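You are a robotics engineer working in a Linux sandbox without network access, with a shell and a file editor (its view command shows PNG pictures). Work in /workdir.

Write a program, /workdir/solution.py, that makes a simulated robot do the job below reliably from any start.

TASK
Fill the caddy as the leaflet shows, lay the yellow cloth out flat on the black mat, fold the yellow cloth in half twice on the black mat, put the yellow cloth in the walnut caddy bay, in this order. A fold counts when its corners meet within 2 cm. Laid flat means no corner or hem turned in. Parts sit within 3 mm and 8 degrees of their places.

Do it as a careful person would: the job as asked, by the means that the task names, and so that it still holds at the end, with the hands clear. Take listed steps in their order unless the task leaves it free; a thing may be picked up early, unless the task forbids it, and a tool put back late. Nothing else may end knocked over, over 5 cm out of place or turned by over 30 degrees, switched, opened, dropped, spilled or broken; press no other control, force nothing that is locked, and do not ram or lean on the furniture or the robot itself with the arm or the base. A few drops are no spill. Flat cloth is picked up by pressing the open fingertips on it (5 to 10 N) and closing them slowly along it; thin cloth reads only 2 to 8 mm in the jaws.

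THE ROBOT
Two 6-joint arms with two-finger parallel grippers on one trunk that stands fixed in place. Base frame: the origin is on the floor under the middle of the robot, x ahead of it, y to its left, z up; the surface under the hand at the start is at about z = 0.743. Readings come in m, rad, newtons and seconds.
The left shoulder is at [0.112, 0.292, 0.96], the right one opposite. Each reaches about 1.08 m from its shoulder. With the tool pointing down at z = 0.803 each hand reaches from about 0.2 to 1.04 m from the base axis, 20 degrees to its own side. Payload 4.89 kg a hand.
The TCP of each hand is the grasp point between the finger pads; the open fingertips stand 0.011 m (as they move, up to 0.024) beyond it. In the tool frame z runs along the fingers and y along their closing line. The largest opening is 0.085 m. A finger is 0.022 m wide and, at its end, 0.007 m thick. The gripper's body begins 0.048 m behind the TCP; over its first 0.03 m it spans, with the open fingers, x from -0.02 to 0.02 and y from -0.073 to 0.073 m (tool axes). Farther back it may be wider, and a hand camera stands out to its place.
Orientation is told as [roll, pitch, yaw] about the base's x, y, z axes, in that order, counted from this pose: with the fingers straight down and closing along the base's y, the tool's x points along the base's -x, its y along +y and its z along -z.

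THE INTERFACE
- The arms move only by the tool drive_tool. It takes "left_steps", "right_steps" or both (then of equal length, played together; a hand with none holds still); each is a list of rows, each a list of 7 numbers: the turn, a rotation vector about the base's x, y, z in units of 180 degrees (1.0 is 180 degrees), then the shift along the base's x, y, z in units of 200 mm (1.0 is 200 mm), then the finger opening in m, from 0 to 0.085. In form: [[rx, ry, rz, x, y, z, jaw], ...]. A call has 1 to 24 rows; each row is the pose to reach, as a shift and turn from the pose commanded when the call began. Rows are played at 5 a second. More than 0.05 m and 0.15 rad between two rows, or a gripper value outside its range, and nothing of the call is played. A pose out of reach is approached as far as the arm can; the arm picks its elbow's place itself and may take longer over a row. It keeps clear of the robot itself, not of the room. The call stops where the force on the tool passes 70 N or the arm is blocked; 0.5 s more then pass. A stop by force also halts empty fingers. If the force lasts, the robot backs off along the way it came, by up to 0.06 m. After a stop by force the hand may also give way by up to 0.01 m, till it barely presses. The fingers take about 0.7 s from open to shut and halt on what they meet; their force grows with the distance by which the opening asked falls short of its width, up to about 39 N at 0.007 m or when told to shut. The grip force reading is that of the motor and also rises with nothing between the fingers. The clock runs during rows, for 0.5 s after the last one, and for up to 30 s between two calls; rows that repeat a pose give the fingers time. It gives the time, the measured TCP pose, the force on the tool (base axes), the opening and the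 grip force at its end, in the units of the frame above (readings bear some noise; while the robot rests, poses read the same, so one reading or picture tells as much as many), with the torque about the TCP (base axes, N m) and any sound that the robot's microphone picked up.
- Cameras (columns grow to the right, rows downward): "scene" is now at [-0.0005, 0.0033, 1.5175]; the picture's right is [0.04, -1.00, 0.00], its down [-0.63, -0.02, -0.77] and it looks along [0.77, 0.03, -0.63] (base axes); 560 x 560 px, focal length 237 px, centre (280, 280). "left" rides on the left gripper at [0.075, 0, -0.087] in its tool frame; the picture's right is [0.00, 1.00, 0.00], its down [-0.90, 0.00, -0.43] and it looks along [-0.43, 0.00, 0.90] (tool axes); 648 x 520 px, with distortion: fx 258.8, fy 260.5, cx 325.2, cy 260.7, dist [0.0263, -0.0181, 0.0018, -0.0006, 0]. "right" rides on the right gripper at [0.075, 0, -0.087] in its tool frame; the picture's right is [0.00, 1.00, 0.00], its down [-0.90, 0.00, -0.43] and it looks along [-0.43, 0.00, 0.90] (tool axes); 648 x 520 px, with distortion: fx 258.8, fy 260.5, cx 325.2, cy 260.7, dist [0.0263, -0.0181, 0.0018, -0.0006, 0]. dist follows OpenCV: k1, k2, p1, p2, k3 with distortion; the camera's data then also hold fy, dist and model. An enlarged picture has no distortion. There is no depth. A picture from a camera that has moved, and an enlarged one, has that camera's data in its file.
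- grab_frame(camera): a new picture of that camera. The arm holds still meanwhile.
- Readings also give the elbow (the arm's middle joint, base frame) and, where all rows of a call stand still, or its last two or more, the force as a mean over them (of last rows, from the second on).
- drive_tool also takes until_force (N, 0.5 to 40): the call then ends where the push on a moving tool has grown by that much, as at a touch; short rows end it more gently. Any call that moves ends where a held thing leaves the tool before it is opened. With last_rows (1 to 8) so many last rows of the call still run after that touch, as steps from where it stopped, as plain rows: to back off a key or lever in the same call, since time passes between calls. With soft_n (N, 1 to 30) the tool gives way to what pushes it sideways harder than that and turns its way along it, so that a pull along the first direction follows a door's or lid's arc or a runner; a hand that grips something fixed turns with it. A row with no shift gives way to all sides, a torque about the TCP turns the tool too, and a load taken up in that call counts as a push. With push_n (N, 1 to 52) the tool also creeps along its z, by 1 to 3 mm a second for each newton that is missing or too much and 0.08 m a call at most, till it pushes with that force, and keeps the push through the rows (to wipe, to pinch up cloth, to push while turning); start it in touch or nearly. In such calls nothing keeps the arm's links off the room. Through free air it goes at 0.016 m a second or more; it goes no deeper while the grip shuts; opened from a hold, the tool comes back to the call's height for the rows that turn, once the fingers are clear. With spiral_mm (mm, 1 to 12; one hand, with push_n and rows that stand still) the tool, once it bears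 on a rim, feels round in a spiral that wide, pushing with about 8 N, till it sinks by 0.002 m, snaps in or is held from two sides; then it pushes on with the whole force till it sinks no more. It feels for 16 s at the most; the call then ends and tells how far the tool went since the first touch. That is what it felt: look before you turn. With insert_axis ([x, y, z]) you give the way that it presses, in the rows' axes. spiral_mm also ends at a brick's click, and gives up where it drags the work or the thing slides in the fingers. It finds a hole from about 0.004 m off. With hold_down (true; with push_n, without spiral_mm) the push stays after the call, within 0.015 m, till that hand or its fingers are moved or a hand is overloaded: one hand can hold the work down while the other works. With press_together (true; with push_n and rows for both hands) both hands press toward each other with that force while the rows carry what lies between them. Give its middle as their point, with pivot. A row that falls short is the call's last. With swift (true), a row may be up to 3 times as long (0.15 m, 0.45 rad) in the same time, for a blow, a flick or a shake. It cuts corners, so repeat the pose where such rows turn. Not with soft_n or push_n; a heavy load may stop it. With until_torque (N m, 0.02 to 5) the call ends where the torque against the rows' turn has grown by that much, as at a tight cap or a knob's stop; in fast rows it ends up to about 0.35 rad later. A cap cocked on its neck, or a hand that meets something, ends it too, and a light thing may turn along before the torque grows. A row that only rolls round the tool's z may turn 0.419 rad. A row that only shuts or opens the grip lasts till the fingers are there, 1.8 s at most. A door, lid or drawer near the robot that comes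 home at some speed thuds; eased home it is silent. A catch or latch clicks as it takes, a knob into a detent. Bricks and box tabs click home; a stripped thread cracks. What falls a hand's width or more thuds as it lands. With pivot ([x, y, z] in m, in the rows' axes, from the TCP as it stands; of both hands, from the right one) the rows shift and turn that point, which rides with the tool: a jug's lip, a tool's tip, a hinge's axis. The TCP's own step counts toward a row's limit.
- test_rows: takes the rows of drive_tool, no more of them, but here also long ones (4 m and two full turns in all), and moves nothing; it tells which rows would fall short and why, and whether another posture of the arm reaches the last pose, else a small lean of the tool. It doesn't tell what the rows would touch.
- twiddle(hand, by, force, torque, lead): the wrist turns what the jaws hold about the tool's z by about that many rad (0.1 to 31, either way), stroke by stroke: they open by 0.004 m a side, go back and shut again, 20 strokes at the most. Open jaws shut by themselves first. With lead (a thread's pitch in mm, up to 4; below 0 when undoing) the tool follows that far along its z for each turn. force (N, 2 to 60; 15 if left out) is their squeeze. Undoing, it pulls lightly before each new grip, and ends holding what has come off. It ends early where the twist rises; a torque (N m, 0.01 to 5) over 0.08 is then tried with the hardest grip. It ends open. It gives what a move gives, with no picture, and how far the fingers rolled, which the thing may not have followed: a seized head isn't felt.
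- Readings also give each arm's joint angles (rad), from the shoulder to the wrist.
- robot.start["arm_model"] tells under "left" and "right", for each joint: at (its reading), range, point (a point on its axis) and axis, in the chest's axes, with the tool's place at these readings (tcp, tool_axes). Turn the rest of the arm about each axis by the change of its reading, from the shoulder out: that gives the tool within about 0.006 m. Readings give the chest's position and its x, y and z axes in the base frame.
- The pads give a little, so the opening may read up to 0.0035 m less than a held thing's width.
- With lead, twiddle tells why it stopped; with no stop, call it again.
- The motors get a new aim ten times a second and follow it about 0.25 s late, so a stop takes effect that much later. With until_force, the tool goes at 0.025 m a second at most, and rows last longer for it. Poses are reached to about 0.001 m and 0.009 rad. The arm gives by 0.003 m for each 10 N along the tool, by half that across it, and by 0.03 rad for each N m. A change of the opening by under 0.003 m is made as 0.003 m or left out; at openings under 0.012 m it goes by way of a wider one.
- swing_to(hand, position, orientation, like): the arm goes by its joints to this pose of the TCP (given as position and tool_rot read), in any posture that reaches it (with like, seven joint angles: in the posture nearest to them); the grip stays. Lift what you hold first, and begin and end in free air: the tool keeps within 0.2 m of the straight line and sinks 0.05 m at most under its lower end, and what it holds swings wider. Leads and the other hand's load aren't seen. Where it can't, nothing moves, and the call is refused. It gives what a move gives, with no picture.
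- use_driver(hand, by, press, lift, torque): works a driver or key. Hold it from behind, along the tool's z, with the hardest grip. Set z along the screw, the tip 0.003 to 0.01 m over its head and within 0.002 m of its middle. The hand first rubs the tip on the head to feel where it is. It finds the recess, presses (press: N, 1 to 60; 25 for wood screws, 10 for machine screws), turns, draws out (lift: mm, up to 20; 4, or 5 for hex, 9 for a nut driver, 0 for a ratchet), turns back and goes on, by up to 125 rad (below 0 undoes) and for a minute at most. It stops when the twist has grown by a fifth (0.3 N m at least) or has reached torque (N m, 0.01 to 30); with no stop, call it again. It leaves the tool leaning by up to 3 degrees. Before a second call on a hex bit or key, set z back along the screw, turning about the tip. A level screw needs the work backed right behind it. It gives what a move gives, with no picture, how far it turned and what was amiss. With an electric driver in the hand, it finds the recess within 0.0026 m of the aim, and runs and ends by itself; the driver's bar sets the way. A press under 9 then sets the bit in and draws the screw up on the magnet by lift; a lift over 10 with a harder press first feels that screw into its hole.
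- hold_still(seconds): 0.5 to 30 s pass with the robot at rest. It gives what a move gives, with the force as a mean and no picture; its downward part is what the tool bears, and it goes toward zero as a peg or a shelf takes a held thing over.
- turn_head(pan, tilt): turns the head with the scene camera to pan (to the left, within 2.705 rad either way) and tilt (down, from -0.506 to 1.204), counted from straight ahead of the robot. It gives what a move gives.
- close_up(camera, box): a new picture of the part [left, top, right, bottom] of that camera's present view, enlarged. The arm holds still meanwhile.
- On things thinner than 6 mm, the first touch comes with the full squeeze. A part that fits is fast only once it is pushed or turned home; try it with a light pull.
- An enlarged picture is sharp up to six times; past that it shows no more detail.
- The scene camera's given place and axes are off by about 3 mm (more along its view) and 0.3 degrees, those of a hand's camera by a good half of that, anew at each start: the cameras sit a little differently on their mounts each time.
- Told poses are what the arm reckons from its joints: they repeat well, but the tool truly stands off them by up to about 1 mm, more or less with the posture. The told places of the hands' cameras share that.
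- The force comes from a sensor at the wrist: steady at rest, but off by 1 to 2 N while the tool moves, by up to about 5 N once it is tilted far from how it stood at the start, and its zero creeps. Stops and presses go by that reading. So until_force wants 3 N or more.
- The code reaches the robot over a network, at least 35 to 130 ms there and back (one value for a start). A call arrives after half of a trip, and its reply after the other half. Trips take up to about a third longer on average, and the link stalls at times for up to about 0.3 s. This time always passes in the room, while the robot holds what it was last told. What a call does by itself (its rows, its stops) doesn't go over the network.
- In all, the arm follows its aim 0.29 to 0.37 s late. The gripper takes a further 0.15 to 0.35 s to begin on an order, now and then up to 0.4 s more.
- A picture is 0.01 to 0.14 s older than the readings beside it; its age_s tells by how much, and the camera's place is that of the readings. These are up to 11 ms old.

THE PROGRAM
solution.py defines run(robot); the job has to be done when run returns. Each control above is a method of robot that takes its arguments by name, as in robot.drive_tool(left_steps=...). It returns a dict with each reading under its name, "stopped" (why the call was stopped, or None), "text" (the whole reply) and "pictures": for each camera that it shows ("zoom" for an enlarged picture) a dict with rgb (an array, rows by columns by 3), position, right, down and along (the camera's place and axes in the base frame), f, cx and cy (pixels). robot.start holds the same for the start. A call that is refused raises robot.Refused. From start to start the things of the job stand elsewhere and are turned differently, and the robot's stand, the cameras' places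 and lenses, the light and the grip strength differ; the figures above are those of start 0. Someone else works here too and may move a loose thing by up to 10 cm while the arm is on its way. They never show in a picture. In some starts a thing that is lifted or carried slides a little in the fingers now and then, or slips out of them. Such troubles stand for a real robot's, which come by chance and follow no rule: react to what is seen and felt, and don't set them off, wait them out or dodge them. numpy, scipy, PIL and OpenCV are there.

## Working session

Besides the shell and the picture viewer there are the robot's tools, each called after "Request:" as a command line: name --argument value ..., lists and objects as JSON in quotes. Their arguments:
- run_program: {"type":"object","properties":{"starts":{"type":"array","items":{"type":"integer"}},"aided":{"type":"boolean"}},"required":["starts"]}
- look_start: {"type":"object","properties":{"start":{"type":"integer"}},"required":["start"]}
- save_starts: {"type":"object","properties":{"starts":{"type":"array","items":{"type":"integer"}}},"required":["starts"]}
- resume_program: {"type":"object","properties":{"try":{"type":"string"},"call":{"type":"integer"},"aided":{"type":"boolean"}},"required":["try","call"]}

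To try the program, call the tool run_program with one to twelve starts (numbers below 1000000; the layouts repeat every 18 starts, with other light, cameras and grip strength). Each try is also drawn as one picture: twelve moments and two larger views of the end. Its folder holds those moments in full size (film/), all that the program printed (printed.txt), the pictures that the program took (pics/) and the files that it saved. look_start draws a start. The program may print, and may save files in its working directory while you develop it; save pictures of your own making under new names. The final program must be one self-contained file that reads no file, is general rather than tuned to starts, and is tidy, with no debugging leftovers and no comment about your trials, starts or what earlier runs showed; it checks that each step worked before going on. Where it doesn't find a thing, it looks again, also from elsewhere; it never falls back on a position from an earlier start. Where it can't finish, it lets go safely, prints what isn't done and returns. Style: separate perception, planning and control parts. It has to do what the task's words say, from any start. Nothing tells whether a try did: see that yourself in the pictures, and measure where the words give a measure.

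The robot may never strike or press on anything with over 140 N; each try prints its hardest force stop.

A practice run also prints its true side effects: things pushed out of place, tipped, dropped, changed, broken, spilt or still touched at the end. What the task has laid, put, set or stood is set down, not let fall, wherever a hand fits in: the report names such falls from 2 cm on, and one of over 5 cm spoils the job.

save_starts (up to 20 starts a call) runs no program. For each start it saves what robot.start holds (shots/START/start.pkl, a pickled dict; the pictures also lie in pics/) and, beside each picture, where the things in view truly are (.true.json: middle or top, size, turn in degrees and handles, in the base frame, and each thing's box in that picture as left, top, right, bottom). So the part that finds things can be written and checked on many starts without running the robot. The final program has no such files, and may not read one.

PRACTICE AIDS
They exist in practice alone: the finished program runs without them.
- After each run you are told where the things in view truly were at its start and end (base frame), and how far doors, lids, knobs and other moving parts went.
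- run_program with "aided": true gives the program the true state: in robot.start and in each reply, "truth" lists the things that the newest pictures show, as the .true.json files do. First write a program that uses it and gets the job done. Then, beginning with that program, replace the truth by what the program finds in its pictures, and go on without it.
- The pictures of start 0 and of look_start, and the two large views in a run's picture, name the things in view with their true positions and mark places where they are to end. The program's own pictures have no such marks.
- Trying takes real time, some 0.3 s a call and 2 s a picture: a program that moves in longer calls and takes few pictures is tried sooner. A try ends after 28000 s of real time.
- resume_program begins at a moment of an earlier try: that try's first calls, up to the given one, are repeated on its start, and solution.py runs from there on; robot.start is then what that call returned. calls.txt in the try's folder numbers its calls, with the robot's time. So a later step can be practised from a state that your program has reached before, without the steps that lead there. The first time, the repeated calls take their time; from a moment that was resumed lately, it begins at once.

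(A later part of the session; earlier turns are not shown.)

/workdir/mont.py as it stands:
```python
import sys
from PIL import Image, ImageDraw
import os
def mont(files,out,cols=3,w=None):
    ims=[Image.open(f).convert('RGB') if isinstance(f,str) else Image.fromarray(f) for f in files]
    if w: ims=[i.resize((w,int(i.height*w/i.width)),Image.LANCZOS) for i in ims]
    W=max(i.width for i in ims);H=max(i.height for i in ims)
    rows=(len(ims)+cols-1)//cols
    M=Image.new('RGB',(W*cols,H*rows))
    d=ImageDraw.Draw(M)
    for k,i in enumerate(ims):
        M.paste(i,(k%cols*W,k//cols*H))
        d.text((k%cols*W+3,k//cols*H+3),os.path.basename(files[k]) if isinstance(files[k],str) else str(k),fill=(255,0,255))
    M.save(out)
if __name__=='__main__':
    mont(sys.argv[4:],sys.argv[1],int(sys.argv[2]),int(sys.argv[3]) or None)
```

```bash
cd /workdir; cat cl3.py; cat lg.sh vn.sh
```

```text
from dev import *
import dev
class X:
    def __init__(s,robot):
        s.g=begin(robot); s.w=cloth_world(s.g); s.mat=s.w.bench.mat; s.m=s.mat.p[:2]; s.obs=s.w.obstacles()
    def cl(s): return SPY[0].things['yellow cloth']
    def C(s): return np.array(s.cl()['own_corners'])[:,:2]
    def corner(s,sx,sy):
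        C=s.C(); return C[np.argmax((C-C.mean(0))@[sx,sy])]
    def look(s,tag='',h=RIGHT,spot=None,half=0.22):
        g=s.g; step_aside(g,*(o for o in HANDS if o!=h)); r=scan(g,s.w,h,s.m if spot is None else spot,half)
        note(tag,relief=r); s.r=r; return r
    def tip(s,h,spot,d,z=MAT_Z,jaw=0.0):
        arm=s.g.arm[h]; best=[]
        for yaw in (bearing(d)+np.pi/2,bearing(d)-np.pi/2):
            p=fingertip_pose(arm,np.asarray(spot[:2]),z,yaw,jaw)
            if p is not None: best.append((strain(arm,p)+0.3*abs(wrap(yaw-OUTWARD[h]*-np.pi/2)),p))
        return min(best,key=lambda t:t[0])[1]
    def stroke(s,T,N=5,out=0.02,speed=0.03):
        """T: {hand:(spot,dir,length)}; lands from outside"""
        g=s.g; P={h:s.tip(h,sp,unit(d)) for h,(sp,d,L) in T.items()}; D={h:at_height(unit(d),0) for h,(sp,d,L) in T.items()}
        step_aside(g,*(h for h in HANDS if h not in T))
        r=g.move({h:[risen(g,h,0.87),p.shifted(D[h]*out).raised(0.09),p.shifted(D[h]*out).raised(0.012),p.raised(0.006)] for h,p in P.items()},jaw=0.0)
        if r: log('>> stop',r); return
        n=max(2,int(np.ceil(max(L for _,_,L in T.values())/speed/0.2)))
        a={h:g.aim[h] for h in T}
        r=g.play({h:[(a[h],0)]*5+[(a[h].shifted(D[h]*T[h][2]*(k+1)/n),0) for k in range(n)]+[(a[h].shifted(D[h]*T[h][2]),0)] for h in T},push_n=N)
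        log('>> stroke',r,[(h,g.force(h),((g.pose(h).p-P[h].p)*1000).round(1)) for h in T])
        g.move({h:risen(g,h,0.86) for h in T})
    def pull(s,h,edge,d,L,hold,N=10,bite=0.008,narrow=False,out=0.02,speed=0.03):
        g=s.g; o=LEFT if h==RIGHT else RIGHT; d=unit(d); D=at_height(d,0)
        half=0.011 if narrow else 0.007
        p=s.tip(h,np.asarray(edge)+d*(half-bite),across(d) if narrow else d); q=s.tip(o,hold,(1,0)) if hold is not None else None
        W={h:[risen(g,h,0.87),p.shifted(D*out).raised(0.09),p.shifted(D*out).raised(0.008),p.raised(0.005)]}
        if q is None: step_aside(g,o)
        else: W[o]=[risen(g,o,0.87),q.raised(0.09),q.raised(0.012),q.raised(0.005)]
        r=g.move(W,jaw=0.0)
        if r: log('>> stop',r); return
        n=max(2,int(np.ceil(L/speed/0.2))); a=dict(g.aim)
        R={h:[(a[h],0)]*5+[(a[h].shifted(D*L*(k+1)/n),0) for k in range(n)]}
        if q is not None: R[o]=[(a[o],0)]*(5+n)
        r=g.play(R,push_n=N)
        log('>> pull',r,[(k,g.force(k)) for k in R],((g.pose(h).p-p.p)*1000).round(1))
        g.move({k:risen(g,k,0.86) for k in R})
    def shot(s,tag,c=None,r=0.2):
        g=s.g; c=at_height(s.m,MAT_Z+0.08) if c is None else c
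        save(cv2.resize(g.zoom('scene',c+r*np.array([[0,1,1],[0,-1,-1]])).rgb,(420,420),interpolation=cv2.INTER_AREA),tag); log('>>',tag,s.brief(),[g.width(h) for h in HANDS])
    def grab(s,T,jaw=0.045,N=7,top=0.004):
        """T {hand: pose}"""
        g=s.g
        J=jaw if isinstance(jaw,dict) else {h:jaw for h in T}; g.jaw.update(J)
        r=g.move({h:[risen(g,h,0.88),p.raised(0.1),p.shifted(-p.axes[:,2]*(top+0.006))] for h,p in T.items()})
        if r: log('>> stop',r); raise SystemExit
        g.play({h:[(g.aim[h],w) for w in (*[J[h]]*5,*np.linspace(J[h],0,7)[1:],0,0)] for h in T},push_n=N)
        log('>> grab',[(h,g.width(h),((g.pose(h).p-T[h].p)*1000).round(1)) for h in T])
    def P(s,h,xy,z,yaw,lean=(0,0)): return over_fingertips(s.g.arm[h],at_height(xy,MAT_Z+z),yaw,np.array(lean,float))
    def fold1(s,off=0.0,jaw={LEFT:0.052,RIGHT:0.052},inset=0.014):
        x=s; g=s.g; m=s.m
        S={h:(x.corner(1,OUTWARD[h])+x.corner(-1,OUTWARD[h]))/2+(off,-OUTWARD[h]*inset) for h in HANDS}
        Y={h:-OUTWARD[h]*np.pi/2+bearing(S[LEFT]-S[RIGHT])-np.pi/2 for h in HANDS}
        x.grab({h:fingertip_pose(g.arm[h],S[h],MAT_Z,Y[h],jaw[h]) for h in HANDS},jaw)
        def go(pts,**k): return g.move({h:[x.P(h,(m[0]+dx,S[h][1]),z,-OUTWARD[h]*np.pi/2,(l,0)) for dx,z,l in pts] for h in HANDS},**k)
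        x0=S[LEFT][0]-m[0]
        go([(x0,0.06,0),(x0,0.17,0)],speed=0.1,settle=2); x.shot('hang')
        go([(0.12,0.17,0)],speed=0.1,settle=2)
        go([(0.085,0.14,0.1),(0.0,0.08,0.4),(-0.075,0.028,0.7),(-0.11,0.014,0.8)],speed=0.1,settle=1)
        g.set_jaws(HANDS,0.02,3)
        g.move({h:[g.aim[h].shifted(np.array([-0.04,0,0.008])),g.aim[h].shifted(np.array([-0.06,0,0.08]))] for h in HANDS},speed=0.1)
        return x.look('fold1')
    def drag(s,T,N=5):
        """T {hand:(spot,shift)}"""
        g=s.g; P={h:s.tip(h,sp,(1,0)) for h,(sp,d) in T.items()}; D={h:at_height(d,0) for h,(sp,d) in T.items()}
        g.move({h:[risen(g,h,0.87),p.raised(0.09),p.raised(0.008)] for h,p in P.items()},jaw=0.0)
        a=dict(g.aim)
        g.play({h:[(a[h],0)]*5+[(a[h].shifted(D[h]*(k+1)/6),0) for k in range(6)]+[(a[h].shifted(D[h]),0)] for h in T},push_n=N)
        g.move({k:risen(g,k,0.86) for k in T})
    def lpose(s,spot,yaw,lean,jaw,z=MAT_Z):
        ax=tool_axes(yaw,lean); l=np.linalg.norm(lean)
        return Pose(at_height(spot,z+0.011*np.sin(l))-ax[:,2]*fingertip_reach(jaw),ax)
    def hand_shot(s,h,drop=0.08,r=0.08):
        g=s.g; save(cv2.resize(g.zoom(h,g.pose(h).p-drop*UP+r*np.array([[0,1,1],[0,-1,-1]])).rgb,(420,340)))
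    def lay2(s,span,x1=0.11):
        g=s.g; m=s.m; c0=(fingertips(g.aim[LEFT])+fingertips(g.aim[RIGHT]))[:2]/2; c1=m+(x1,0)
        def pair(c,line,z,l,mut=0.2):
            e=heading(line); return {h:s.P(h,c+e*OUTWARD[h]*span/2,z,line-np.pi if h==LEFT else line,np.array([l,0])-e*OUTWARD[h]*mut) for h in HANDS}
        l0=bearing(fingertips(g.aim[LEFT])-fingertips(g.aim[RIGHT]))%(2*np.pi)
        path=[pair(c0+(c1-c0)*t,l0+(np.pi/2-l0)*t,0.175,0) for t in np.linspace(0.2,1,5)]
        log('>> swing',follow(g,path,speed=0.1,spin=0.4,settle=2)); s.shot('swung')
        log('>> lay',follow(g,[pair(m+(x1+dx,0),np.pi/2,z,l) for dx,z,l in [(-0.035,0.14,0.1),(-0.12,0.08,0.4),(-0.195,0.03,0.7),(-0.23,0.018,0.8)]],speed=0.1,settle=1)); s.shot('down')
        g.set_jaws(HANDS,0.022,3)
        g.move({h:[g.aim[h].shifted(np.array([-0.04,0,0.008])),g.aim[h].shifted(np.array([-0.06,OUTWARD[h]*0.02,0.08]))] for h in HANDS},speed=0.1)
        return s.look('fold2')
    def edge(s,h,mid,n,tag='',half=0.06):
        """offsets of the outline along n from mid, at s=-half..half; picture rectified"""
        g=s.g; e=across(n); v=g.zoom(h,np.array([at_height(mid+e*a*half+n*b*0.03,MAT_Z) for a in (-1,1) for b in (-1,1)]))
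        S=np.arange(-half,half,0.0003); T=np.arange(0.02,-0.035,-0.0003)
        P=mid+S[None,:,None]*e+T[:,None,None]*n; P=np.dstack([P,np.full(P.shape[:2],MAT_Z+0.001)]); q=v.project(P)
        M=sample(cloth_mask(v).astype(np.float32),q)>0.5
        if tag: save(sample(v.rgb,q)[:,::-1],tag)
        t=T[np.argmax(M,0)]
        return lambda a:float(np.median(t[np.abs(S-a)<0.004]))
    def spread(s):
        C=np.array(s.cl()['own_corners'])[:,:2]; return round(max(dist(a,b) for a in C for b in C)*1000)
    def scoop(s,xy,d,L,jaw,z=0.001,flip=False):
        """pose with fingers pointing along d by lean L, lower finger's lowest edge at xy"""
        d=unit(d); ax=tool_axes(bearing(d)+(-np.pi/2 if not flip else np.pi/2),d*L)
        sg=-np.sign(ax[2,1]); loc=np.array([0,sg*(jaw/2+0.007),fingertip_reach(jaw)])
        return Pose(at_height(xy,MAT_Z+z)-ax@loc,ax)
    def zs(s,h,c,r=0.1,tag=''):
        g=s.g; save(cv2.resize(g.zoom(h,np.asarray(c)+r*np.array([[1,1,0],[-1,-1,0],[1,-1,0],[-1,1,0]])).rgb,(420,340)),tag); log('>>',tag,s.brief())
    def brief(s): return ' '.join('%d,%d,%d'%tuple(np.round((np.array(c)-at_height(s.m,MAT_Z))*1000)) for c in s.cl()['own_corners'])
    def clear(s):
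        g=s.g; T=SPY[0].truth; step_aside(g,RIGHT); k=0
        g.look('scene'); T=SPY[0].truth
        for t in T:
            if t['name'] in NAMES and t['name']!='pen holder' and t['centre'][1]<s.m[1]+0.33 and t['centre'][0]<s.m[0]+0.12:
                p=np.array(t['centre'])+(0,0,0.012); yaw=np.radians(t['yaw']); yaw=wrap(yaw,np.pi)
                if t['name']=='cork block': yaw=wrap(yaw+np.pi/2*(t['size'][0]<t['size'][1]),np.pi)
                a=Pose(p,tool_axes(yaw)); b=Pose(np.array([s.m[0]-0.17+0.07*k,0.57,p[2]+0.001]),tool_axes(0)); k+=1
                g.move({LEFT:[risen(g,LEFT,0.9),a.at_z(0.9),a]},jaw=0.055); g.set_jaws([LEFT],0,4)
                g.move({LEFT:[a.at_z(0.9),b.at_z(0.9),b]}); g.set_jaws([LEFT],0.055,4); g.move({LEFT:b.at_z(0.9)})
        step_aside(g,LEFT)
    def fold1a(s,xf=-0.125,dy=0.0,jaw=0.052,inset=0.014):
        x=s; g=s.g; m=s.m
        S={h:(x.corner(1,OUTWARD[h])+x.corner(-1,OUTWARD[h]))/2+(0,-OUTWARD[h]*inset) for h in HANDS}
        Y={h:-OUTWARD[h]*np.pi/2+bearing(S[LEFT]-S[RIGHT])-np.pi/2 for h in HANDS}; span=dist(*S.values())
        x.grab({h:fingertip_pose(g.arm[h],S[h],MAT_Z,Y[h],jaw) for h in HANDS},jaw)
        def go(pts,**k): return g.move({h:[x.P(h,(m[0]+dx,m[1]+dy+OUTWARD[h]*span/2),z,-OUTWARD[h]*np.pi/2,(l,0)) for dx,z,l in pts] for h in HANDS},**k)
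        g.move({h:[x.P(h,S[h],z,Y[h]) for z in (0.06,0.17)] for h in HANDS},speed=0.1,settle=2)
        go([(xf+0.245,0.17,0)],speed=0.1,settle=2)
        go([(xf+0.21,0.14,0.1),(xf+0.125,0.08,0.4),(xf+0.05,0.028,0.7),(xf+0.02,0.016,0.8)],speed=0.1,settle=1)
        x.shot('laid')
def frame(d,L,yaw,fan=0.0):
    """fingers point along plane vector d by lean L; fan swings them to the left about the closing line"""
    ax=tool_axes(yaw,unit(d)*L); up=ax[:,1]*np.sign(ax[2,1]+1e-9) if L>0.01 else at_height(unit(d),0)
    return turn(up*fan)@ax
def tips_at(xy,z,ax,jaw=0.0):
    return Pose(at_height(xy,MAT_Z+z)-ax[:,2]*fingertip_reach(jaw),ax)
def lower_at(xy,z,ax,jaw):
    """front edge of the lower pad over xy, lowest point of that finger at height z"""
    sg=-np.sign(ax[2,1]); r=fingertip_reach(jaw); p=at_height(xy,0)-ax@[0,sg*jaw/2,r]
    p[2]=MAT_Z+z-min((ax@[a,sg*(jaw/2+0.007),r])[2] for a in (-0.011,0.011)); return Pose(p,ax)
def roll_frame(L,yaw): return tool_axes(yaw,(L,0))
def stick_away(x):
    g=x.g; step_aside(g,RIGHT); g.look('scene'); T=SPY[0].truth
    for t in T:
        if t['name'] in NAMES and t['name']!='pen holder' and t['centre'][1]<x.m[1]+0.33 and t['centre'][0]<x.m[0]+0.06:
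            log('>> away',t['name'],t['centre'])
            if t['name']!='filler stick': continue
            p=np.array(t['centre'])+(0,0,0.012); a=Pose(p,tool_axes(0)); b=Pose(np.array([x.m[0]-0.17,0.57,p[2]+0.001]),tool_axes(0))
            g.move({LEFT:[risen(g,LEFT,0.9),a.at_z(0.9),a]},jaw=0.045); g.set_jaws([LEFT],0,4)
            g.move({LEFT:[a.at_z(0.9),b.at_z(0.9),b]}); g.set_jaws([LEFT],0.045,4); g.move({LEFT:b.at_z(0.9)})
def shut_to(g,h,p1,steps=(0.25,0.5,0.75,1,1,1)):
    p0=g.aim[h]; j=g.jaw[h]; g.play({h:[(Pose(p0.p+(p1.p-p0.p)*t,p1.axes),j*(1-t)) for t in steps]})
def page(x,a,b,ya,yb,L=0.9):
    g=x.g; n=np.array([1.0,0]); e=across(n); H=np.pi/2
    def at(th):
        s,co=np.sin(th),np.cos(th); ra=(a[1]-ya)/2; rb=(b[1]-yb)/2
        return {RIGHT:tips_at((a[0],ya+ra+ra*co),0.018+ra*s*0.85,roll_frame(0.8+0.45*s,H-th)),LEFT:tips_at((b[0],yb+rb+rb*co),0.018+rb*s*0.9,frame(-e,max(1e-3,L*(1-th/1.9)),0))}
    follow(g,[at(t) for t in np.linspace(0,np.pi,13)[1:]],speed=0.08,settle=1)
    p=g.aim[LEFT]; g.play({RIGHT:[(g.aim[RIGHT],0.02)]*4,LEFT:[(p.shifted(np.array([0,-0.02*t,0])),0.04) for t in (0.3,0.7,1,1)]})
    g.move({RIGHT:[g.aim[RIGHT].shifted(np.array([-0.04,0,0.008]))],LEFT:[g.aim[LEFT].raised(0.03)]},speed=0.06)
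    g.move({h:risen(g,h,0.87) for h in HANDS}); r=x.look('fold2'); log('>> spread',x.spread(),x.brief(),'MARK',SPY[0].n+4); return r
def plough(x,h,wall,d,J=0.042,out=0.008,tilt=0.04,N=8,yaw=0.0):
    """d: plane direction from the wall into the stack"""
    g=x.g; D=at_height(d,0); ax=tool_axes(yaw,d*tilt); p=tips_at(wall+d*(J/2-out),0.002,ax,J); g.jaw[h]=J
    g.move({h:[risen(g,h,0.88),p.raised(0.1),p.raised(0.02),p.raised(0.005)]}); x.zs(h,fingertips(p),0.05,'over')
    a=g.aim[h]; g.play({h:[(a,J)]*5+[(a.shifted(D*J/2*t),J*(1-t)) for t in (*np.linspace(0,1,13)[1:],1,1)]},push_n=N)
    x.zs(h,fingertips(p),0.05,'shut'); log('>> w',g.width(h),g.force(h))
def pairf(c,line,span,z,pitch,inw):
    """line: bearing right->left; pitch: pointing toward the right of the line (ahead when line=pi/2); inw: {hand: lean toward the other}"""
    e=heading(line); E=at_height(e,0); out={}
    for h in HANDS:
        s=OUTWARD[h]; p=pitch[h] if isinstance(pitch,dict) else pitch
        ax=turn(-E*p)@tool_axes(line-np.pi/2-s*np.pi/2,-e*s*inw[h]); out[h]=tips_at(np.asarray(c)+e*s*span/2,z,ax)
    return out
INW={LEFT:0.15,RIGHT:0.25}
def opened(P,J): return {h:p.shifted(p.axes[:,2]*(fingertip_reach(0)-fingertip_reach(J))) for h,p in P.items()}
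def transfer(x,r,J=0.042,out=0.008,sp=0.105,endp=0.0,N=8):
    g=x.g; m=x.m; e=np.array([0,1.0]); H=np.pi/2; mid=r.middle; ys=np.arange(0,0.12,0.001)
    W=[q+e*ys[np.argmin(r.at(r.mask,q+ys[:,None]*e)>0.5)] for q in (mid-(0.05,0),mid+(0.05,0))]; line=bearing(W[1]-W[0]); d=-across(heading(line)); wall=(W[0]+W[1])/2; D=at_height(d,0)
    c=wall+d*(J/2-out); g.jaw.update({h:J for h in HANDS})
    g.move({h:risen(g,h,0.9) for h in HANDS})
    log('>> go',follow(g,[opened(pairf(c,line,sp+s,z,0.04,INW),J) for s,z in ((0.06,0.14),(0,0.06),(0,0.025),(0,0.008))])); x.zs(RIGHT,at_height(c,MAT_Z),0.05,'over')
    a=dict(g.aim); g.play({h:[(a[h],J)]*5+[(a[h].shifted(D*J/2*t),J*(1-t)) for t in (*np.linspace(0,1,13)[1:],1,1)] for h in HANDS},push_n=N)
    c=(fingertips(g.aim[LEFT])+fingertips(g.aim[RIGHT]))[:2]/2; sp=hands_span(g)-0.001
    cc=at_height(c,MAT_Z+0.05); x.shot('shut',cc,0.13); log('>> span',sp)
    bay=x.w.bench.caddy.to_base([*BAY_CENTRE,0])[:2]
    P=lambda c,l,z,p:pairf(c,l,sp,z,p,INW)
    follow(g,[P(c+d*k,line,z,p) for k,z,p in ((0.003,0.025,0.04),(0.03,0.08,0.1),(0.06,0.16,0.2))],speed=0.08,settle=1); x.shot('hang',cc+(0,-0.05,0.05),0.13)
    c1=bay+(0.08,0); c0=c+d*0.06
    log('>> swing',follow(g,[P(c0+(c1-c0)*t,line+(H-line)*min(1,1.4*t),0.175,0.2+0.5*t) for t in (0.2,0.4,0.6,0.8,1)]+[P(c1,H,0.14,0.7)],speed=0.1,spin=0.4,settle=3)); cc=at_height(bay,0.8); x.shot('over',cc,0.14)
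    log('>> lay',follow(g,[P(bay+(k,0),H,z,p) for k,z,p in ((0.068,0.118,0.6),(0.02,0.075,0.4),(-0.025,0.035,endp+0.1),(-0.045,0.018,endp))],speed=0.07,settle=1)); x.shot('laid',cc,0.14); x.zs(RIGHT,fingertips(g.aim[RIGHT]),0.05,'laid')
    p=dict(g.aim); g.play({h:[(p[h].shifted(np.array([-0.018*t,0,0])),0.036) for t in (0.3,0.7,1,1)] for h in HANDS}); x.zs(RIGHT,fingertips(g.aim[RIGHT]),0.05,'open')
    g.move({h:g.aim[h].shifted(np.array([-0.01,0,0.08])) for h in HANDS},speed=0.1); step_aside(g,LEFT); x.zs(RIGHT,at_height(bay,0.75),0.09,'end'); step_aside(g,RIGHT); x.shot('end',cc-(0,0,0.05),0.12); log('>>',x.spread(),x.cl())
def edge_at(r,q,d):
    s=np.arange(0,0.14,0.0005); return q+d*s[np.argmin(r.at(r.mask,q+s[:,None]*d)>0.5)]
def turn_rl(x,pics=True):
    g=x.g; m=x.m; n=np.array([1.0,0]); e=-across(n); H=np.pi/2; E=at_height(e,0)
    tl,t=(fingertips(g.aim[h])[:2] for h in HANDS)
    mv=lambda *a,**k:(lambda r:r and log('>> STOP',r))(g.move(*a,**k))
    zs=x.zs if pics else lambda *a:None
    g.set_jaws([LEFT],0.02,3)
    FA=frame(n,0.8,-H,-0.8); F0=frame(n,0.8,-H); d=0.036; ja=0.03; CL=0.003
    mv({LEFT:[g.aim[LEFT].shifted(np.array([-0.04,0,0.008]))],RIGHT:[g.aim[RIGHT].shifted(np.array([0.002,0,0.012]))]},speed=0.1)
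    a=t-e*d; g.jaw[LEFT]=ja
    mv({LEFT:[lower_at(a-n*0.045-e*0.02,0.004,FA,ja)]},speed=0.15,settle=1)
    mv({LEFT:[lower_at(a+n*0.004,CL,FA,ja)]},speed=0.06,settle=1)
    g.set_jaws([RIGHT],0.02,3)
    c=t+n*0.132+e*0.017; L=0.7; jb=0.04; FB=frame(-e,L,0); enter=c-n*0.078
    mv({RIGHT:g.aim[RIGHT].shifted(-g.aim[RIGHT].axes[:,2]*0.045)},speed=0.1)
    g.jaw[RIGHT]=jb
    mv({RIGHT:[g.aim[RIGHT].shifted(E*0.06+UP*0.05),lower_at(enter+e*0.07,0.06,FB,jb)]})
    a=t-e*0.02
    mv({LEFT:[lower_at(a+n*0.004,CL,F0,ja)]},speed=0.06,settle=1)
    shut_to(g,LEFT,tips_at(a+n*0.004,0.012,F0))
    mv({RIGHT:[lower_at(enter+e*0.04,0.025,FB,jb)],LEFT:[tips_at(a+n*0.015,0.05,F0)]},speed=0.08,settle=1)
    cc=at_height(c-n*0.07-e*0.01,MAT_Z+0.02); zs(RIGHT,cc,0.06,'ready')
    mv({RIGHT:[lower_at(enter+e*0.008,CL+0.001,FB,jb),lower_at(enter-e*0.022,CL,FB,jb)]},speed=0.05,settle=1); zs(RIGHT,cc,0.06,'in'); log('>> gap',g.gap({}))
    b=c-n*0.013-e*0.02
    mv({RIGHT:[lower_at(b-n*0.03,CL,FB,jb),lower_at(b,CL,FB,jb)],LEFT:[g.aim[LEFT],tips_at(a+n*0.004,0.02,F0)]},speed=0.05,settle=1); cc=at_height(b,MAT_Z+0.02); zs(RIGHT,cc,0.05,'traced')
    shut_to(g,RIGHT,tips_at(b,0.012,FB)); zs(RIGHT,cc,0.05,'shut'); log('>> MARK',SPY[0].n+4)
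    hem=x.corner(0,1)[1]; ya=hem-0.042; yb=hem-0.038; a=a+n*0.004
    def at(th):
        s,co=np.sin(th),np.cos(th); ra=(a[1]-ya)/2; rb=(b[1]-yb)/2
        return {LEFT:tips_at((a[0],ya+ra+ra*co),0.018-ra*s*0.85,roll_frame(0.8+0.45*s,-H+th)),RIGHT:tips_at((b[0],yb+rb+rb*co),0.018-rb*s*0.9,frame(-e,max(1e-3,L*(1-th/1.9)),0))}
    log('>> turn',follow(g,[at(t) for t in np.linspace(0,np.pi,13)[1:]],speed=0.08,settle=1),g.gap({}))
    p=g.aim[RIGHT]; g.play({LEFT:[(g.aim[LEFT],0.02)]*4,RIGHT:[(p.shifted(np.array([0,0.02*t,0])),0.04) for t in (0.3,0.7,1,1)]})
    g.move({LEFT:[g.aim[LEFT].shifted(np.array([-0.04,0,0.008]))],RIGHT:[g.aim[RIGHT].raised(0.03)]},speed=0.06)
    g.move({h:risen(g,h,0.87) for h in HANDS}); r=x.look('fold2'); log('>> spread',x.spread(),x.brief(),'MARK',SPY[0].n+4); return r
def slide(x,r,top=0.062,end=-0.052,**k):
    g=x.g; m=x.m; e=np.array([0,1.0]); wall=edge_at(r,r.middle,-e)
    plough(x,RIGHT,wall,e,**k); log('>> M',g.reading['right_moment'],'MARK',SPY[0].n+4)
    t=fingertips(g.aim[RIGHT])[:2]; F=tool_axes(0); bay=x.w.bench.caddy.to_base([*BAY_CENTRE,0])[:2]
    go=lambda pts,**k:g.move({RIGHT:[tips_at(p,z,F) for p,z in pts]},speed=0.07,settle=1)
    go([(t-e*0.002,0.012),(t-e*0.03,0.02),(bay+e*0.21,0.02),(bay+e*0.15,top)]); x.shot('before',at_height(bay+e*0.18,0.77),0.14); x.zs(RIGHT,fingertips(g.aim[RIGHT]),0.08,'before')
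    go([(bay+e*0.08,top),(bay+e*0.04,0.04)]); x.shot('rim',at_height(bay+e*0.1,0.77),0.14)
    go([(bay+e*0.0,0.025),(bay+e*end,0.018)]); cc=at_height(bay,0.76); x.shot('laid',cc,0.14)
    p=g.aim[RIGHT]; g.play({RIGHT:[(p.shifted(np.array([0,-0.016*t,0])),0.032) for t in (0.3,0.7,1,1)]})
    g.move({RIGHT:g.aim[RIGHT].raised(0.1)},speed=0.1); x.zs(RIGHT,at_height(bay,0.75),0.09,'end'); step_aside(g,RIGHT); x.shot('end',cc,0.12); log('>>',x.spread(),x.cl()['top_z'],x.cl()['lies_open'])
#!/bin/bash
# lg.sh rundir : compact event log
grep -E '>>|STOP' runs/$1/log.txt | grep -v "until_force" | sed -E 's,drive_tool t.*STOP,STOP,; s,; the commanded.*,,' | sed -E "s/np.float64\(([-0-9.e]{1,6})[-0-9e]*\)/\1/g; s/'//g; s/true-est/d/g; s/hand: //; s/name: //; s/^>> //; s/ real [0-9.]+//; s/ +/ /g" | cut -c1-${2:-170}
#!/bin/bash
# vn.sh cols width [runprefix] : v*.png of all starts of the newest (or given) run
p=${3:-$(ls -d /workdir/runs/*/ | tail -1 | sed 's/.*runs\/\([0-9]*\)_.*/\1/')}
python3 /workdir/mont.py /workdir/pics/m.png $1 $2 $(for d in $(ls -dv /workdir/runs/${p}_*/); do ls $d/${4:-v*}.png; done)
```

```bash
cd /workdir; cat src/a_geometry.py src/b1_kit.py
```

```text
import copy
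import functools
import itertools
import re
from dataclasses import dataclass, field, replace

import cv2
import numpy as np
from scipy import ndimage, optimize, spatial
from scipy.spatial.transform import Rotation

# =============================================================================
# Geometry: frames, cameras and the arms' reach
# =============================================================================

LEFT, RIGHT = "left", "right"
HANDS = (LEFT, RIGHT)
OUTWARD = {LEFT: 1.0, RIGHT: -1.0}
UP = np.array([0.0, 0.0, 1.0])
FINGERS_DOWN = np.diag([-1.0, 1.0, -1.0])
MAX_JAW = 0.085


def unit(v):
    v = np.asarray(v, float)
    return v / max(np.linalg.norm(v), 1e-12)


def dist(a, b):
    return float(np.linalg.norm(np.asarray(a, float) - np.asarray(b, float)))


def heading(angle):
    return np.array([np.cos(angle), np.sin(angle)])


def bearing(v):
    return float(np.arctan2(v[1], v[0]))


def across(v):
    """The plane vector v turned left by a right angle."""
    return np.array([-v[1], v[0]])


def wrap(angle, period=2 * np.pi):
    return (angle + period / 2) % period - period / 2


def at_height(xy, z):
    return np.array([xy[0], xy[1], z], float)


def turn(rotvec):
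    return cv2.Rodrigues(np.array(rotvec, float))[0]


def turn_z(angle):
    c, s = np.cos(angle), np.sin(angle)
    return np.array([[c, -s, 0.0], [s, c, 0.0], [0.0, 0.0, 1.0]])


def turn_between(a, b):
    """The shortest rotation that takes direction a to direction b."""
    axis = np.cross(a, b)
    return turn(unit(axis) * np.arctan2(np.linalg.norm(axis), np.dot(a, b)))


def tool_axes(yaw=0.0, lean=(0.0, 0.0)):
    """Tool axes: fingers down and turned by yaw, then pointed toward the plane vector lean by its length (rad)."""
    return turn([lean[1], -lean[0], 0.0]) @ turn_z(yaw) @ FINGERS_DOWN


def yaw_and_lean(axes):
    lean = unit(axes[:2, 2]) * np.arctan2(np.hypot(*axes[:2, 2]), -axes[2, 2])
    upright = turn([-lean[1], lean[0], 0.0]) @ axes @ FINGERS_DOWN
    return bearing(upright[:, 0]), lean


@dataclass
class Pose:
    """A place and three axes (columns) in the base frame."""
    p: np.ndarray
    axes: np.ndarray

    def __matmul__(self, other):
        return Pose(self.p + self.axes @ other.p, self.axes @ other.axes)

    def inverse(self):
        return Pose(-self.axes.T @ self.p, self.axes.T)

    def shifted(self, shift):
        return Pose(self.p + shift, self.axes)

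    def raised(self, height):
        return self.shifted(height * UP)

    def at_z(self, z):
        return Pose(at_height(self.p, z), self.axes)

    def to_base(self, points):
        return np.asarray(points) @ self.axes.T + self.p

    def to_local(self, points):
        return (np.asarray(points) - self.p) @ self.axes


def fingertip_reach(jaw):
    """How far the fingertips stand beyond the TCP at this opening."""
    return 0.024 - 0.057 + np.sqrt(0.057 ** 2 - (jaw / 2 - 0.006) ** 2)


class View:
    """A picture together with its camera."""

    def __init__(self, picture, camera):
        self.camera = camera
        self.gain = np.ones(3)
        self.hidden = None
        self.rgb = np.ascontiguousarray(picture["rgb"])
        axes = np.column_stack([picture[name] for name in ("right", "down", "along")])
        u, _, vt = np.linalg.svd(axes)
        self.pose = Pose(np.array(picture["position"], float), u @ vt)
        self.focal = np.array([picture["f"], picture.get("fy", picture["f"])], float)
        self.centre = np.array([picture["cx"], picture["cy"]], float) - 0.5
        self.lens = np.array(picture.get("dist", np.zeros(5)), float)
        self.size = np.array(self.rgb.shape[1::-1])

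    def _distort(self, xy):
        if not self.lens.any():
            return xy
        k1, k2, p1, p2, k3 = self.lens
        x, y = xy[..., 0], xy[..., 1]
        r2 = x * x + y * y
        capped = np.minimum(r2, 3.2)
        radial = 1 + capped * (k1 + capped * (k2 + capped * k3))
        return np.stack([x * radial + 2 * p1 * x * y + p2 * (capped + 2 * x * x),
                         y * radial + p1 * (capped + 2 * y * y) + 2 * p2 * x * y], -1)

    def project(self, points):
        local = self.pose.to_local(points)
        return self._distort(local[..., :2] / np.maximum(local[..., 2:], 1e-3)) * self.focal + self.centre

    def rays(self, pixels):
        target = (np.asarray(pixels, float) - self.centre) / self.focal
        xy = target
        for _ in range(6 if self.lens.any() else 0):
            xy = xy + target - self._distort(xy)
        return np.concatenate([xy, np.ones_like(xy[..., :1])], -1) @ self.pose.axes.T

    def on_plane(self, pixels, z):
        rays = self.rays(pixels)
        return self.pose.p + rays * (z - self.pose.p[2]) / np.minimum(rays[..., 2:], -1e-6)

    def corrected(self, errors):
        """The same picture, with its camera moved by the mounting error given for it."""
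        view = copy.copy(self)
        if self.camera in errors:
            view.pose = self.pose @ errors[self.camera]
        return view

    def hiding(self, mask):
        """The same view, with these pixels hidden too."""
        view = copy.copy(self)
        view.hidden = mask if self.hidden is None else self.hidden | mask
        return view

    def shades(self):
        return np.log(self.rgb.astype(np.float32) + 25)

    def shows(self, pixels, margin=0):
        """Which pixels lie inside the picture and are not hidden."""
        inside = np.all((pixels >= margin) & (pixels <= self.size - 1 - margin), -1)
        return inside if self.hidden is None else inside & (sample(self.hidden, pixels) == 0)


def sample(image, pixels):
    """Bilinear samples of an image at (column, row) places; zero outside it."""
    pixels = np.asarray(pixels, np.float32)
    flat = pixels.reshape(-1, 2)
    padded = np.concatenate([flat, np.zeros((1024 - len(flat) % 1024, 2), np.float32)]).reshape(-1, 1024, 2)
    values = cv2.remap(image, padded, None, cv2.INTER_LINEAR)
    return values.reshape(-1, *image.shape[2:])[:len(flat)].reshape(pixels.shape[:-1] + image.shape[2:])


class Grid:
    """A level map of the table: rows run along x, columns along y."""

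    def __init__(self, low, high, step):
        self.low, self.step = np.array(low[:2], float), step
        self.shape = tuple(int(n) for n in np.ceil((np.array(high[:2]) - self.low) / step))

    @classmethod
    def around(cls, centre, half, step):
        return cls(np.asarray(centre[:2]) - half, np.asarray(centre[:2]) + half, step)

    def points(self, z):
        rows, columns = np.indices(self.shape)
        return np.stack([self.low[0] + rows * self.step, self.low[1] + columns * self.step, np.full(self.shape, z)], -1)

    def to_xy(self, pixels):
        return np.asarray(pixels, float)[..., ::-1] * self.step + self.low

    def to_pixels(self, xy):
        return ((np.asarray(xy, float)[..., :2] - self.low) / self.step)[..., ::-1]

    def rectify(self, view, image, z):
        return sample(image, view.project(self.points(z)))


class ArmModel:
    """Closed-form reach of one arm, with the lengths taken from the robot's own arm model."""

    def __init__(self, model, chest):
        points = np.array(model["point"]) + chest
        tcp = np.array(model["tcp"]) + chest
        normal = unit(model["axis"][1])

        def in_plane(v):
            return float(np.linalg.norm(v - normal * (v @ normal)))

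        self.base = points[0]
        self.upper, self.fore = in_plane(points[3] - points[1]), in_plane(points[4] - points[3])
        self.offset = float((tcp - self.base) @ normal)
        tool_z = np.array(model["tool_axes"])[2]
        self.hand = float((tcp - points[5]) @ tool_z)
        self.wrist = in_plane(tcp - self.hand * tool_z - points[5])
        self.roll_limit = model["range"][6][1] - 0.05

    def azimuth(self, point):
        reach = point[:2] - self.base[:2]
        return bearing(reach) - np.arcsin(np.clip(self.offset / np.linalg.norm(reach), -1, 1))

    def posture(self, pose):
        """The reach to spare (negative where the pose can't be taken) and the wrist's two joint centres."""
        centre = pose.p - self.hand * pose.axes[:, 2]
        azimuth = self.azimuth(centre)
        radial, normal = at_height(heading(azimuth), 0), at_height(heading(azimuth + np.pi / 2), 0)
        link = np.cross(pose.axes[:, 2], normal)
        if np.linalg.norm(link) < 0.3:
            return -1.0, centre, centre
        link = unit(link)
        first = centre - self.wrist * link
        span = np.hypot((first - self.base) @ radial, first[2] - self.base[2])
        spare = min(self.upper + self.fore - 0.003 - span, span - 0.16)
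        return (spare if abs(self.roll(pose)) < self.roll_limit else -1.0), centre, first - self.offset * normal

    def roll(self, pose):
        """The angle of the last joint, counted like a yaw."""
        normal = at_height(heading(self.azimuth(pose.p - self.hand * pose.axes[:, 2]) + np.pi / 2), 0)
        link = np.cross(pose.axes[:, 2], normal)
        return float(np.arctan2(-pose.axes[:, 1] @ link, -pose.axes[:, 0] @ link))

    def capsules(self, pose, jaw):
        """The forearm, the wrist and the hand as rows of two end points and a radius."""
        _, centre, first = self.posture(pose)
        normal = at_height(heading(self.azimuth(centre) + np.pi / 2), 0) * np.sign(self.offset)
        second = first + abs(self.offset) * normal
        span = max(dist(first, self.base), 1e-3)
        along = (span ** 2 + self.upper ** 2 - self.fore ** 2) / (2 * span)
        line = unit(first - self.base)
        elbow = self.base + line * along + unit(UP - line * line[2]) * np.sqrt(max(self.upper ** 2 - along ** 2, 0.0))
        link = unit(centre - second)
        arm = [(elbow, elbow + 0.15 * normal, 0.062), (elbow, first, 0.043), (first - 0.015 * normal, second, 0.044),
               (second - 0.015 * link, centre, 0.044)]
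        tip, half = fingertip_reach(jaw), jaw / 2 + 0.004
        hand = [((0, 0, -self.hand - 0.02), (0, 0, -0.1), 0.044), ((0.083, 0, -0.1), (0.04, 0, -0.13), 0.031),
                ((-0.045, 0, -0.1), (-0.045, 0, -0.145), 0.02), ((0, -0.04 - half / 3, -0.07), (0, 0.04 + half / 3, -0.07), 0.025),
                ((0, half, tip - 0.008), (0, half + 0.008, -0.06), 0.014), ((0, -half, tip - 0.008), (0, -half - 0.008, -0.06), 0.014)]
        return np.array([[*a, *b, r] for a, b, r in arm] + [[*pose.to_base(a), *pose.to_base(b), r] for a, b, r in hand])

    def spare(self, pose):
        return self.posture(pose)[0]

    def reaches(self, *poses):
        return all(self.spare(pose) > 0 for pose in poses)

    def leaning(self, point, yaw, lean=(0.0, 0.0), spare=0.01):
        """The pose at this point, leaning away from the shoulder no more than the reach asks."""
        outward = heading(self.azimuth(point))
        poses = [Pose(np.array(point, float), tool_axes(yaw, lean + outward * extra)) for extra in np.arange(0, 1.45, 0.05)]
        return next((pose for pose in poses if self.spare(pose) > spare), max(poses, key=self.spare))

    def angles(self, pose):
        """Yaw and lean of a pose, with the yaw counted the way round that the wrist can go."""
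        yaw, lean = yaw_and_lean(pose.axes)
        ahead = self.azimuth(pose.p - self.hand * pose.axes[:, 2]) + self.roll(pose)
        return np.array([ahead + wrap(yaw - ahead), *lean])

    def between(self, start, goal, count):
        """So many even steps from one pose to another."""
        first, last = self.angles(start), self.angles(goal)
        shares = np.arange(1, count + 1) / count
        return [Pose(start.p + share * (goal.p - start.p), tool_axes(yaw, lean))
                for share, (yaw, *lean) in zip(shares, first + shares[:, None] * (last - first))]

    def turning(self, start, goal):
        """The angle that the way between two poses would turn through at its fastest rate."""
        frames = [pose.axes for pose in [start, *self.between(start, goal, 6)]]
        return 6 * max(np.linalg.norm(cv2.Rodrigues(b @ a.T)[0]) for a, b in zip(frames, frames[1:]))


def capsule_gap(first, second):
    """The least gap between two sets of capsules."""
    a, b = first[:, None, 0:3], second[None, :, 0:3]
    u, v = first[:, None, 3:6] - a, second[None, :, 3:6] - b
    uu, uv, vv, uw, vw = (np.sum(p * q, -1) for p, q in ((u, u), (u, v), (v, v), (u, a - b), (v, a - b)))
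    s = np.clip((uv * vw - vv * uw) / np.maximum(uu * vv - uv ** 2, 1e-12), 0, 1)
    t = np.clip((uv * s + vw) / np.maximum(vv, 1e-12), 0, 1)
    s = np.clip((uv * t - uw) / np.maximum(uu, 1e-12), 0, 1)
    gaps = np.linalg.norm(a + s[..., None] * u - b - t[..., None] * v, axis=-1)
    return float(np.min(gaps - first[:, None, 6] - second[None, :, 6]))


def slab(x, stations):
    """Corners of a convex piece that spans +-x, from (z, y from, y to) stations."""
    return np.array([[sx * x, y, z] for z, *ys in stations for y in ys for sx in (-1, 1)])


def finger_pieces(jaw):
    """The fingers, their links and the palm as convex pieces in the tool frame."""
    tip, half = fingertip_reach(jaw), jaw / 2
    finger = [slab(0.011, [(tip, half, half + 0.007), (tip - 0.02, half, half + 0.009)]),
              slab(0.011, [(tip - 0.02, half, half + 0.009), (tip - 0.038, half, half + 0.014)]),
              slab(0.0195, [(tip - 0.039, half + 0.002, half + 0.015), (tip - 0.055, half - 0.004, half + 0.031),
                            (-0.078, 0.006, 0.060 + 0.3 * half), (-0.095, 0.006, 0.045)])]
    palm = [slab(0.02, [(-0.048, -0.02, 0.02), (-0.09, -0.045, 0.045)])]
    return finger + [piece * (1, -1, 1) for piece in finger] + palm


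def hand_pieces(jaw):
    """The whole hand with its camera as convex pieces in the tool frame."""
    ring = np.array([[*heading(a) * 0.043, z] for a in np.arange(8) * np.pi / 4 for z in (-0.072, -0.2)])
    camera = slab(0.021, [(-0.08, -0.018, 0.018), (-0.125, -0.018, 0.018)]) + (0.083, 0, 0)
    plug = slab(0.012, [(-0.095, -0.018, 0.018), (-0.15, -0.018, 0.018)]) - (0.05, 0, 0)
    return finger_pieces(jaw) + [ring, camera, plug]


# =============================================================================
# What the things of the job look like, and where the leaflet puts the parts
# =============================================================================

TABLE_Z = 0.740
MAT_Z = 0.743
MAT_SIDE = 0.37
CADDY_Z = 0.774
CADDY_SIZE = (0.324, 0.220)
HOLE_DEPTH = 0.016
BAY_Z = 0.746
BAY_CENTRE = (-0.056, 0.0)
BAY_SIZE = (0.196, 0.204)
LEAFLET_SIZE = (0.193, 0.42, 0.265)
PEN_SOCKET = (0.066, 0.0, 0.008)
CLOTH_SIDE = 0.295

# Colours are mixtures of (share, mean, spread) in redness, blueness and log brightness against the table nearby.
MAT_DARKER = 0.5
GROUND = {
    "table": [(0.75, (0.0, 0.0, 0.0), (0.025, 0.02, 0.12)), (0.25, (0.05, -0.02, -0.25), (0.08, 0.04, 0.4))],
    "mat": [(0.8, (0.0, 0.0, -0.5), (0.016, 0.016, 0.11)), (0.2, (0.0, 0.0, -0.9), (0.03, 0.03, 0.45))],
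}
PAINTS = {
    "amber": [(0.7, (0.45, -0.82, -0.44), (0.06, 0.2, 0.35)), (0.3, (0.22, -0.36, -0.4), (0.1, 0.13, 0.4))],
    "beech": [(1.0, (0.19, -0.32, 0.17), (0.04, 0.05, 0.25))],
    "black": [(0.8, (-0.03, 0.0, -0.8), (0.04, 0.04, 0.4)), (0.2, (-0.02, 0.01, 0.3), (0.04, 0.04, 0.45))],
    "blue": [(1.0, (-0.31, 0.44, -0.33), (0.11, 0.14, 0.35))],
    "cork": [(1.0, (0.25, -0.43, -0.07), (0.04, 0.06, 0.32))],
    "felt": [(1.0, (-0.05, -0.06, -0.4), (0.06, 0.05, 0.25))],
    "green": [(1.0, (-0.47, -0.28, 0.08), (0.11, 0.07, 0.28))],
    "lid": [(0.4, (-0.08, -0.24, 0.05), (0.09, 0.11, 0.25)), (0.4, (-0.37, -0.22, -0.25), (0.08, 0.05, 0.22)),
            (0.2, (-0.05, -0.01, 0.62), (0.05, 0.06, 0.3))],
    "mint": [(1.0, (-0.13, -0.12, 0.12), (0.04, 0.04, 0.3))],
    "olive": [(0.7, (-0.1, -0.45, -0.45), (0.06, 0.07, 0.27)), (0.3, (-0.16, -0.24, -0.43), (0.06, 0.08, 0.25))],
    "pine": [(1.0, (0.09, -0.26, 0.43), (0.04, 0.04, 0.25))],
    "umber": [(0.6, (0.15, -0.18, -1.1), (0.06, 0.05, 0.35)), (0.4, (0.03, -0.07, -0.5), (0.07, 0.04, 0.4))],
    "white": [(0.55, (-0.03, -0.06, 0.3), (0.04, 0.04, 0.3)), (0.45, (0.04, -0.15, 0.25), (0.04, 0.04, 0.3))],
    "cloth": [(0.7, (0.19, -0.95, 0.4), (0.04, 0.07, 0.25)), (0.3, (0.18, -0.78, 0.0), (0.06, 0.17, 0.55))],
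    "walnut": [(1.0, (0.2, -0.22, -0.25), (0.035, 0.04, 0.3))],
}


@dataclass(frozen=True)
class Kind:
    """A kind of thing that stands on the origin of its frame.

    profile: from the foot up, (height, size of the section there, paint of the band below), in mm; a round section
    has one size and a square one two. hold: the height at which it is gripped, and bite: how far the fingertips
    reach beyond that point.
    """
    name: str
    profile: tuple
    top: str
    hold: float = 0.0
    bite: float = 0.0

    @property
    def height(self):
        return self.profile[-1][0] / 1000

    @property
    def is_round(self):
        return len(self.profile[0][1]) == 1

    def size_at(self, height):
        heights, sizes = [row[0] for row in self.profile], np.array([row[1] for row in self.profile])
        return np.array([np.interp(height * 1000, heights, column) for column in sizes.T]) / 1000


OIL = Kind("oil bottle", ((0, (34,), "amber"), (23.5, (34,), "amber"), (56, (34,), "white"), (62, (34,), "amber"),
                          (73, (18.5,), "amber"), (88, (18.5,), "black")), "black", 0.045, 0.015)
SOAP = Kind("soap bottle", ((0, (28,), "white"), (23, (28,), "white"), (48, (28,), "mint"), (54, (28,), "white"),
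                            (66, (18,), "white"), (80, (18.4,), "green")), "green", 0.038, 0.015)
PEN = Kind("pen", ((0, (13,), "white"), (58, (13,), "white"), (58.1, (14,), "blue"), (88, (14,), "blue")), "blue", 0.070, 0.014)
CORK = Kind("cork block", ((0, (22, 50), "cork"), (46, (22, 50), "cork")), "cork", 0.033, 0.013)
TIN = Kind("wax tin", ((0, (44.5,), "olive"), (26, (44.5,), "olive"), (26.1, (45.6,), "olive"), (36, (45.6,), "olive")),
           "lid", 0.029, 0.010)
APPLICATOR = Kind("applicator", ((0, (35,), "felt"), (14, (35,), "felt"), (21, (35,), "beech"), (28, (20,), "beech"),
                                 (41, (25.4,), "beech"), (50, (21,), "beech")), "beech", 0.040, 0.012)
STICK = Kind("filler stick", ((0, (13, 13), "umber"), (52, (13, 13), "umber")), "umber", 0.038, 0.014)
HOLDER = Kind("pen holder", ((0, (170, 44), "pine"), (24, (170, 44), "pine")), "pine")


@dataclass(frozen=True)
class Hole:
    """A hole in the caddy's own frame (x toward its back), and the kind of part that belongs in it."""
    kind: Kind
    centre: tuple
    size: tuple


HOLES = (  # in the order of the leaflet's steps
    Hole(OIL, (0.1281, 0.0764), (0.035,)),
    Hole(SOAP, (0.1300, 0.0202), (0.029,)),
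    Hole(CORK, (0.1340, -0.0763), (0.023, 0.051)),
    Hole(PEN, (0.1340, -0.0280), (0.014,)),
    Hole(APPLICATOR, (0.0779, 0.0202), (0.036,)),
    Hole(TIN, (0.0779, 0.0775), (0.0455,)),
    Hole(STICK, (0.0739, -0.0241), (0.014, 0.014)),
    Hole(STICK, (0.0739, -0.0571), (0.014, 0.014)),
    Hole(STICK, (0.0739, -0.0901), (0.014, 0.014)),
)
```

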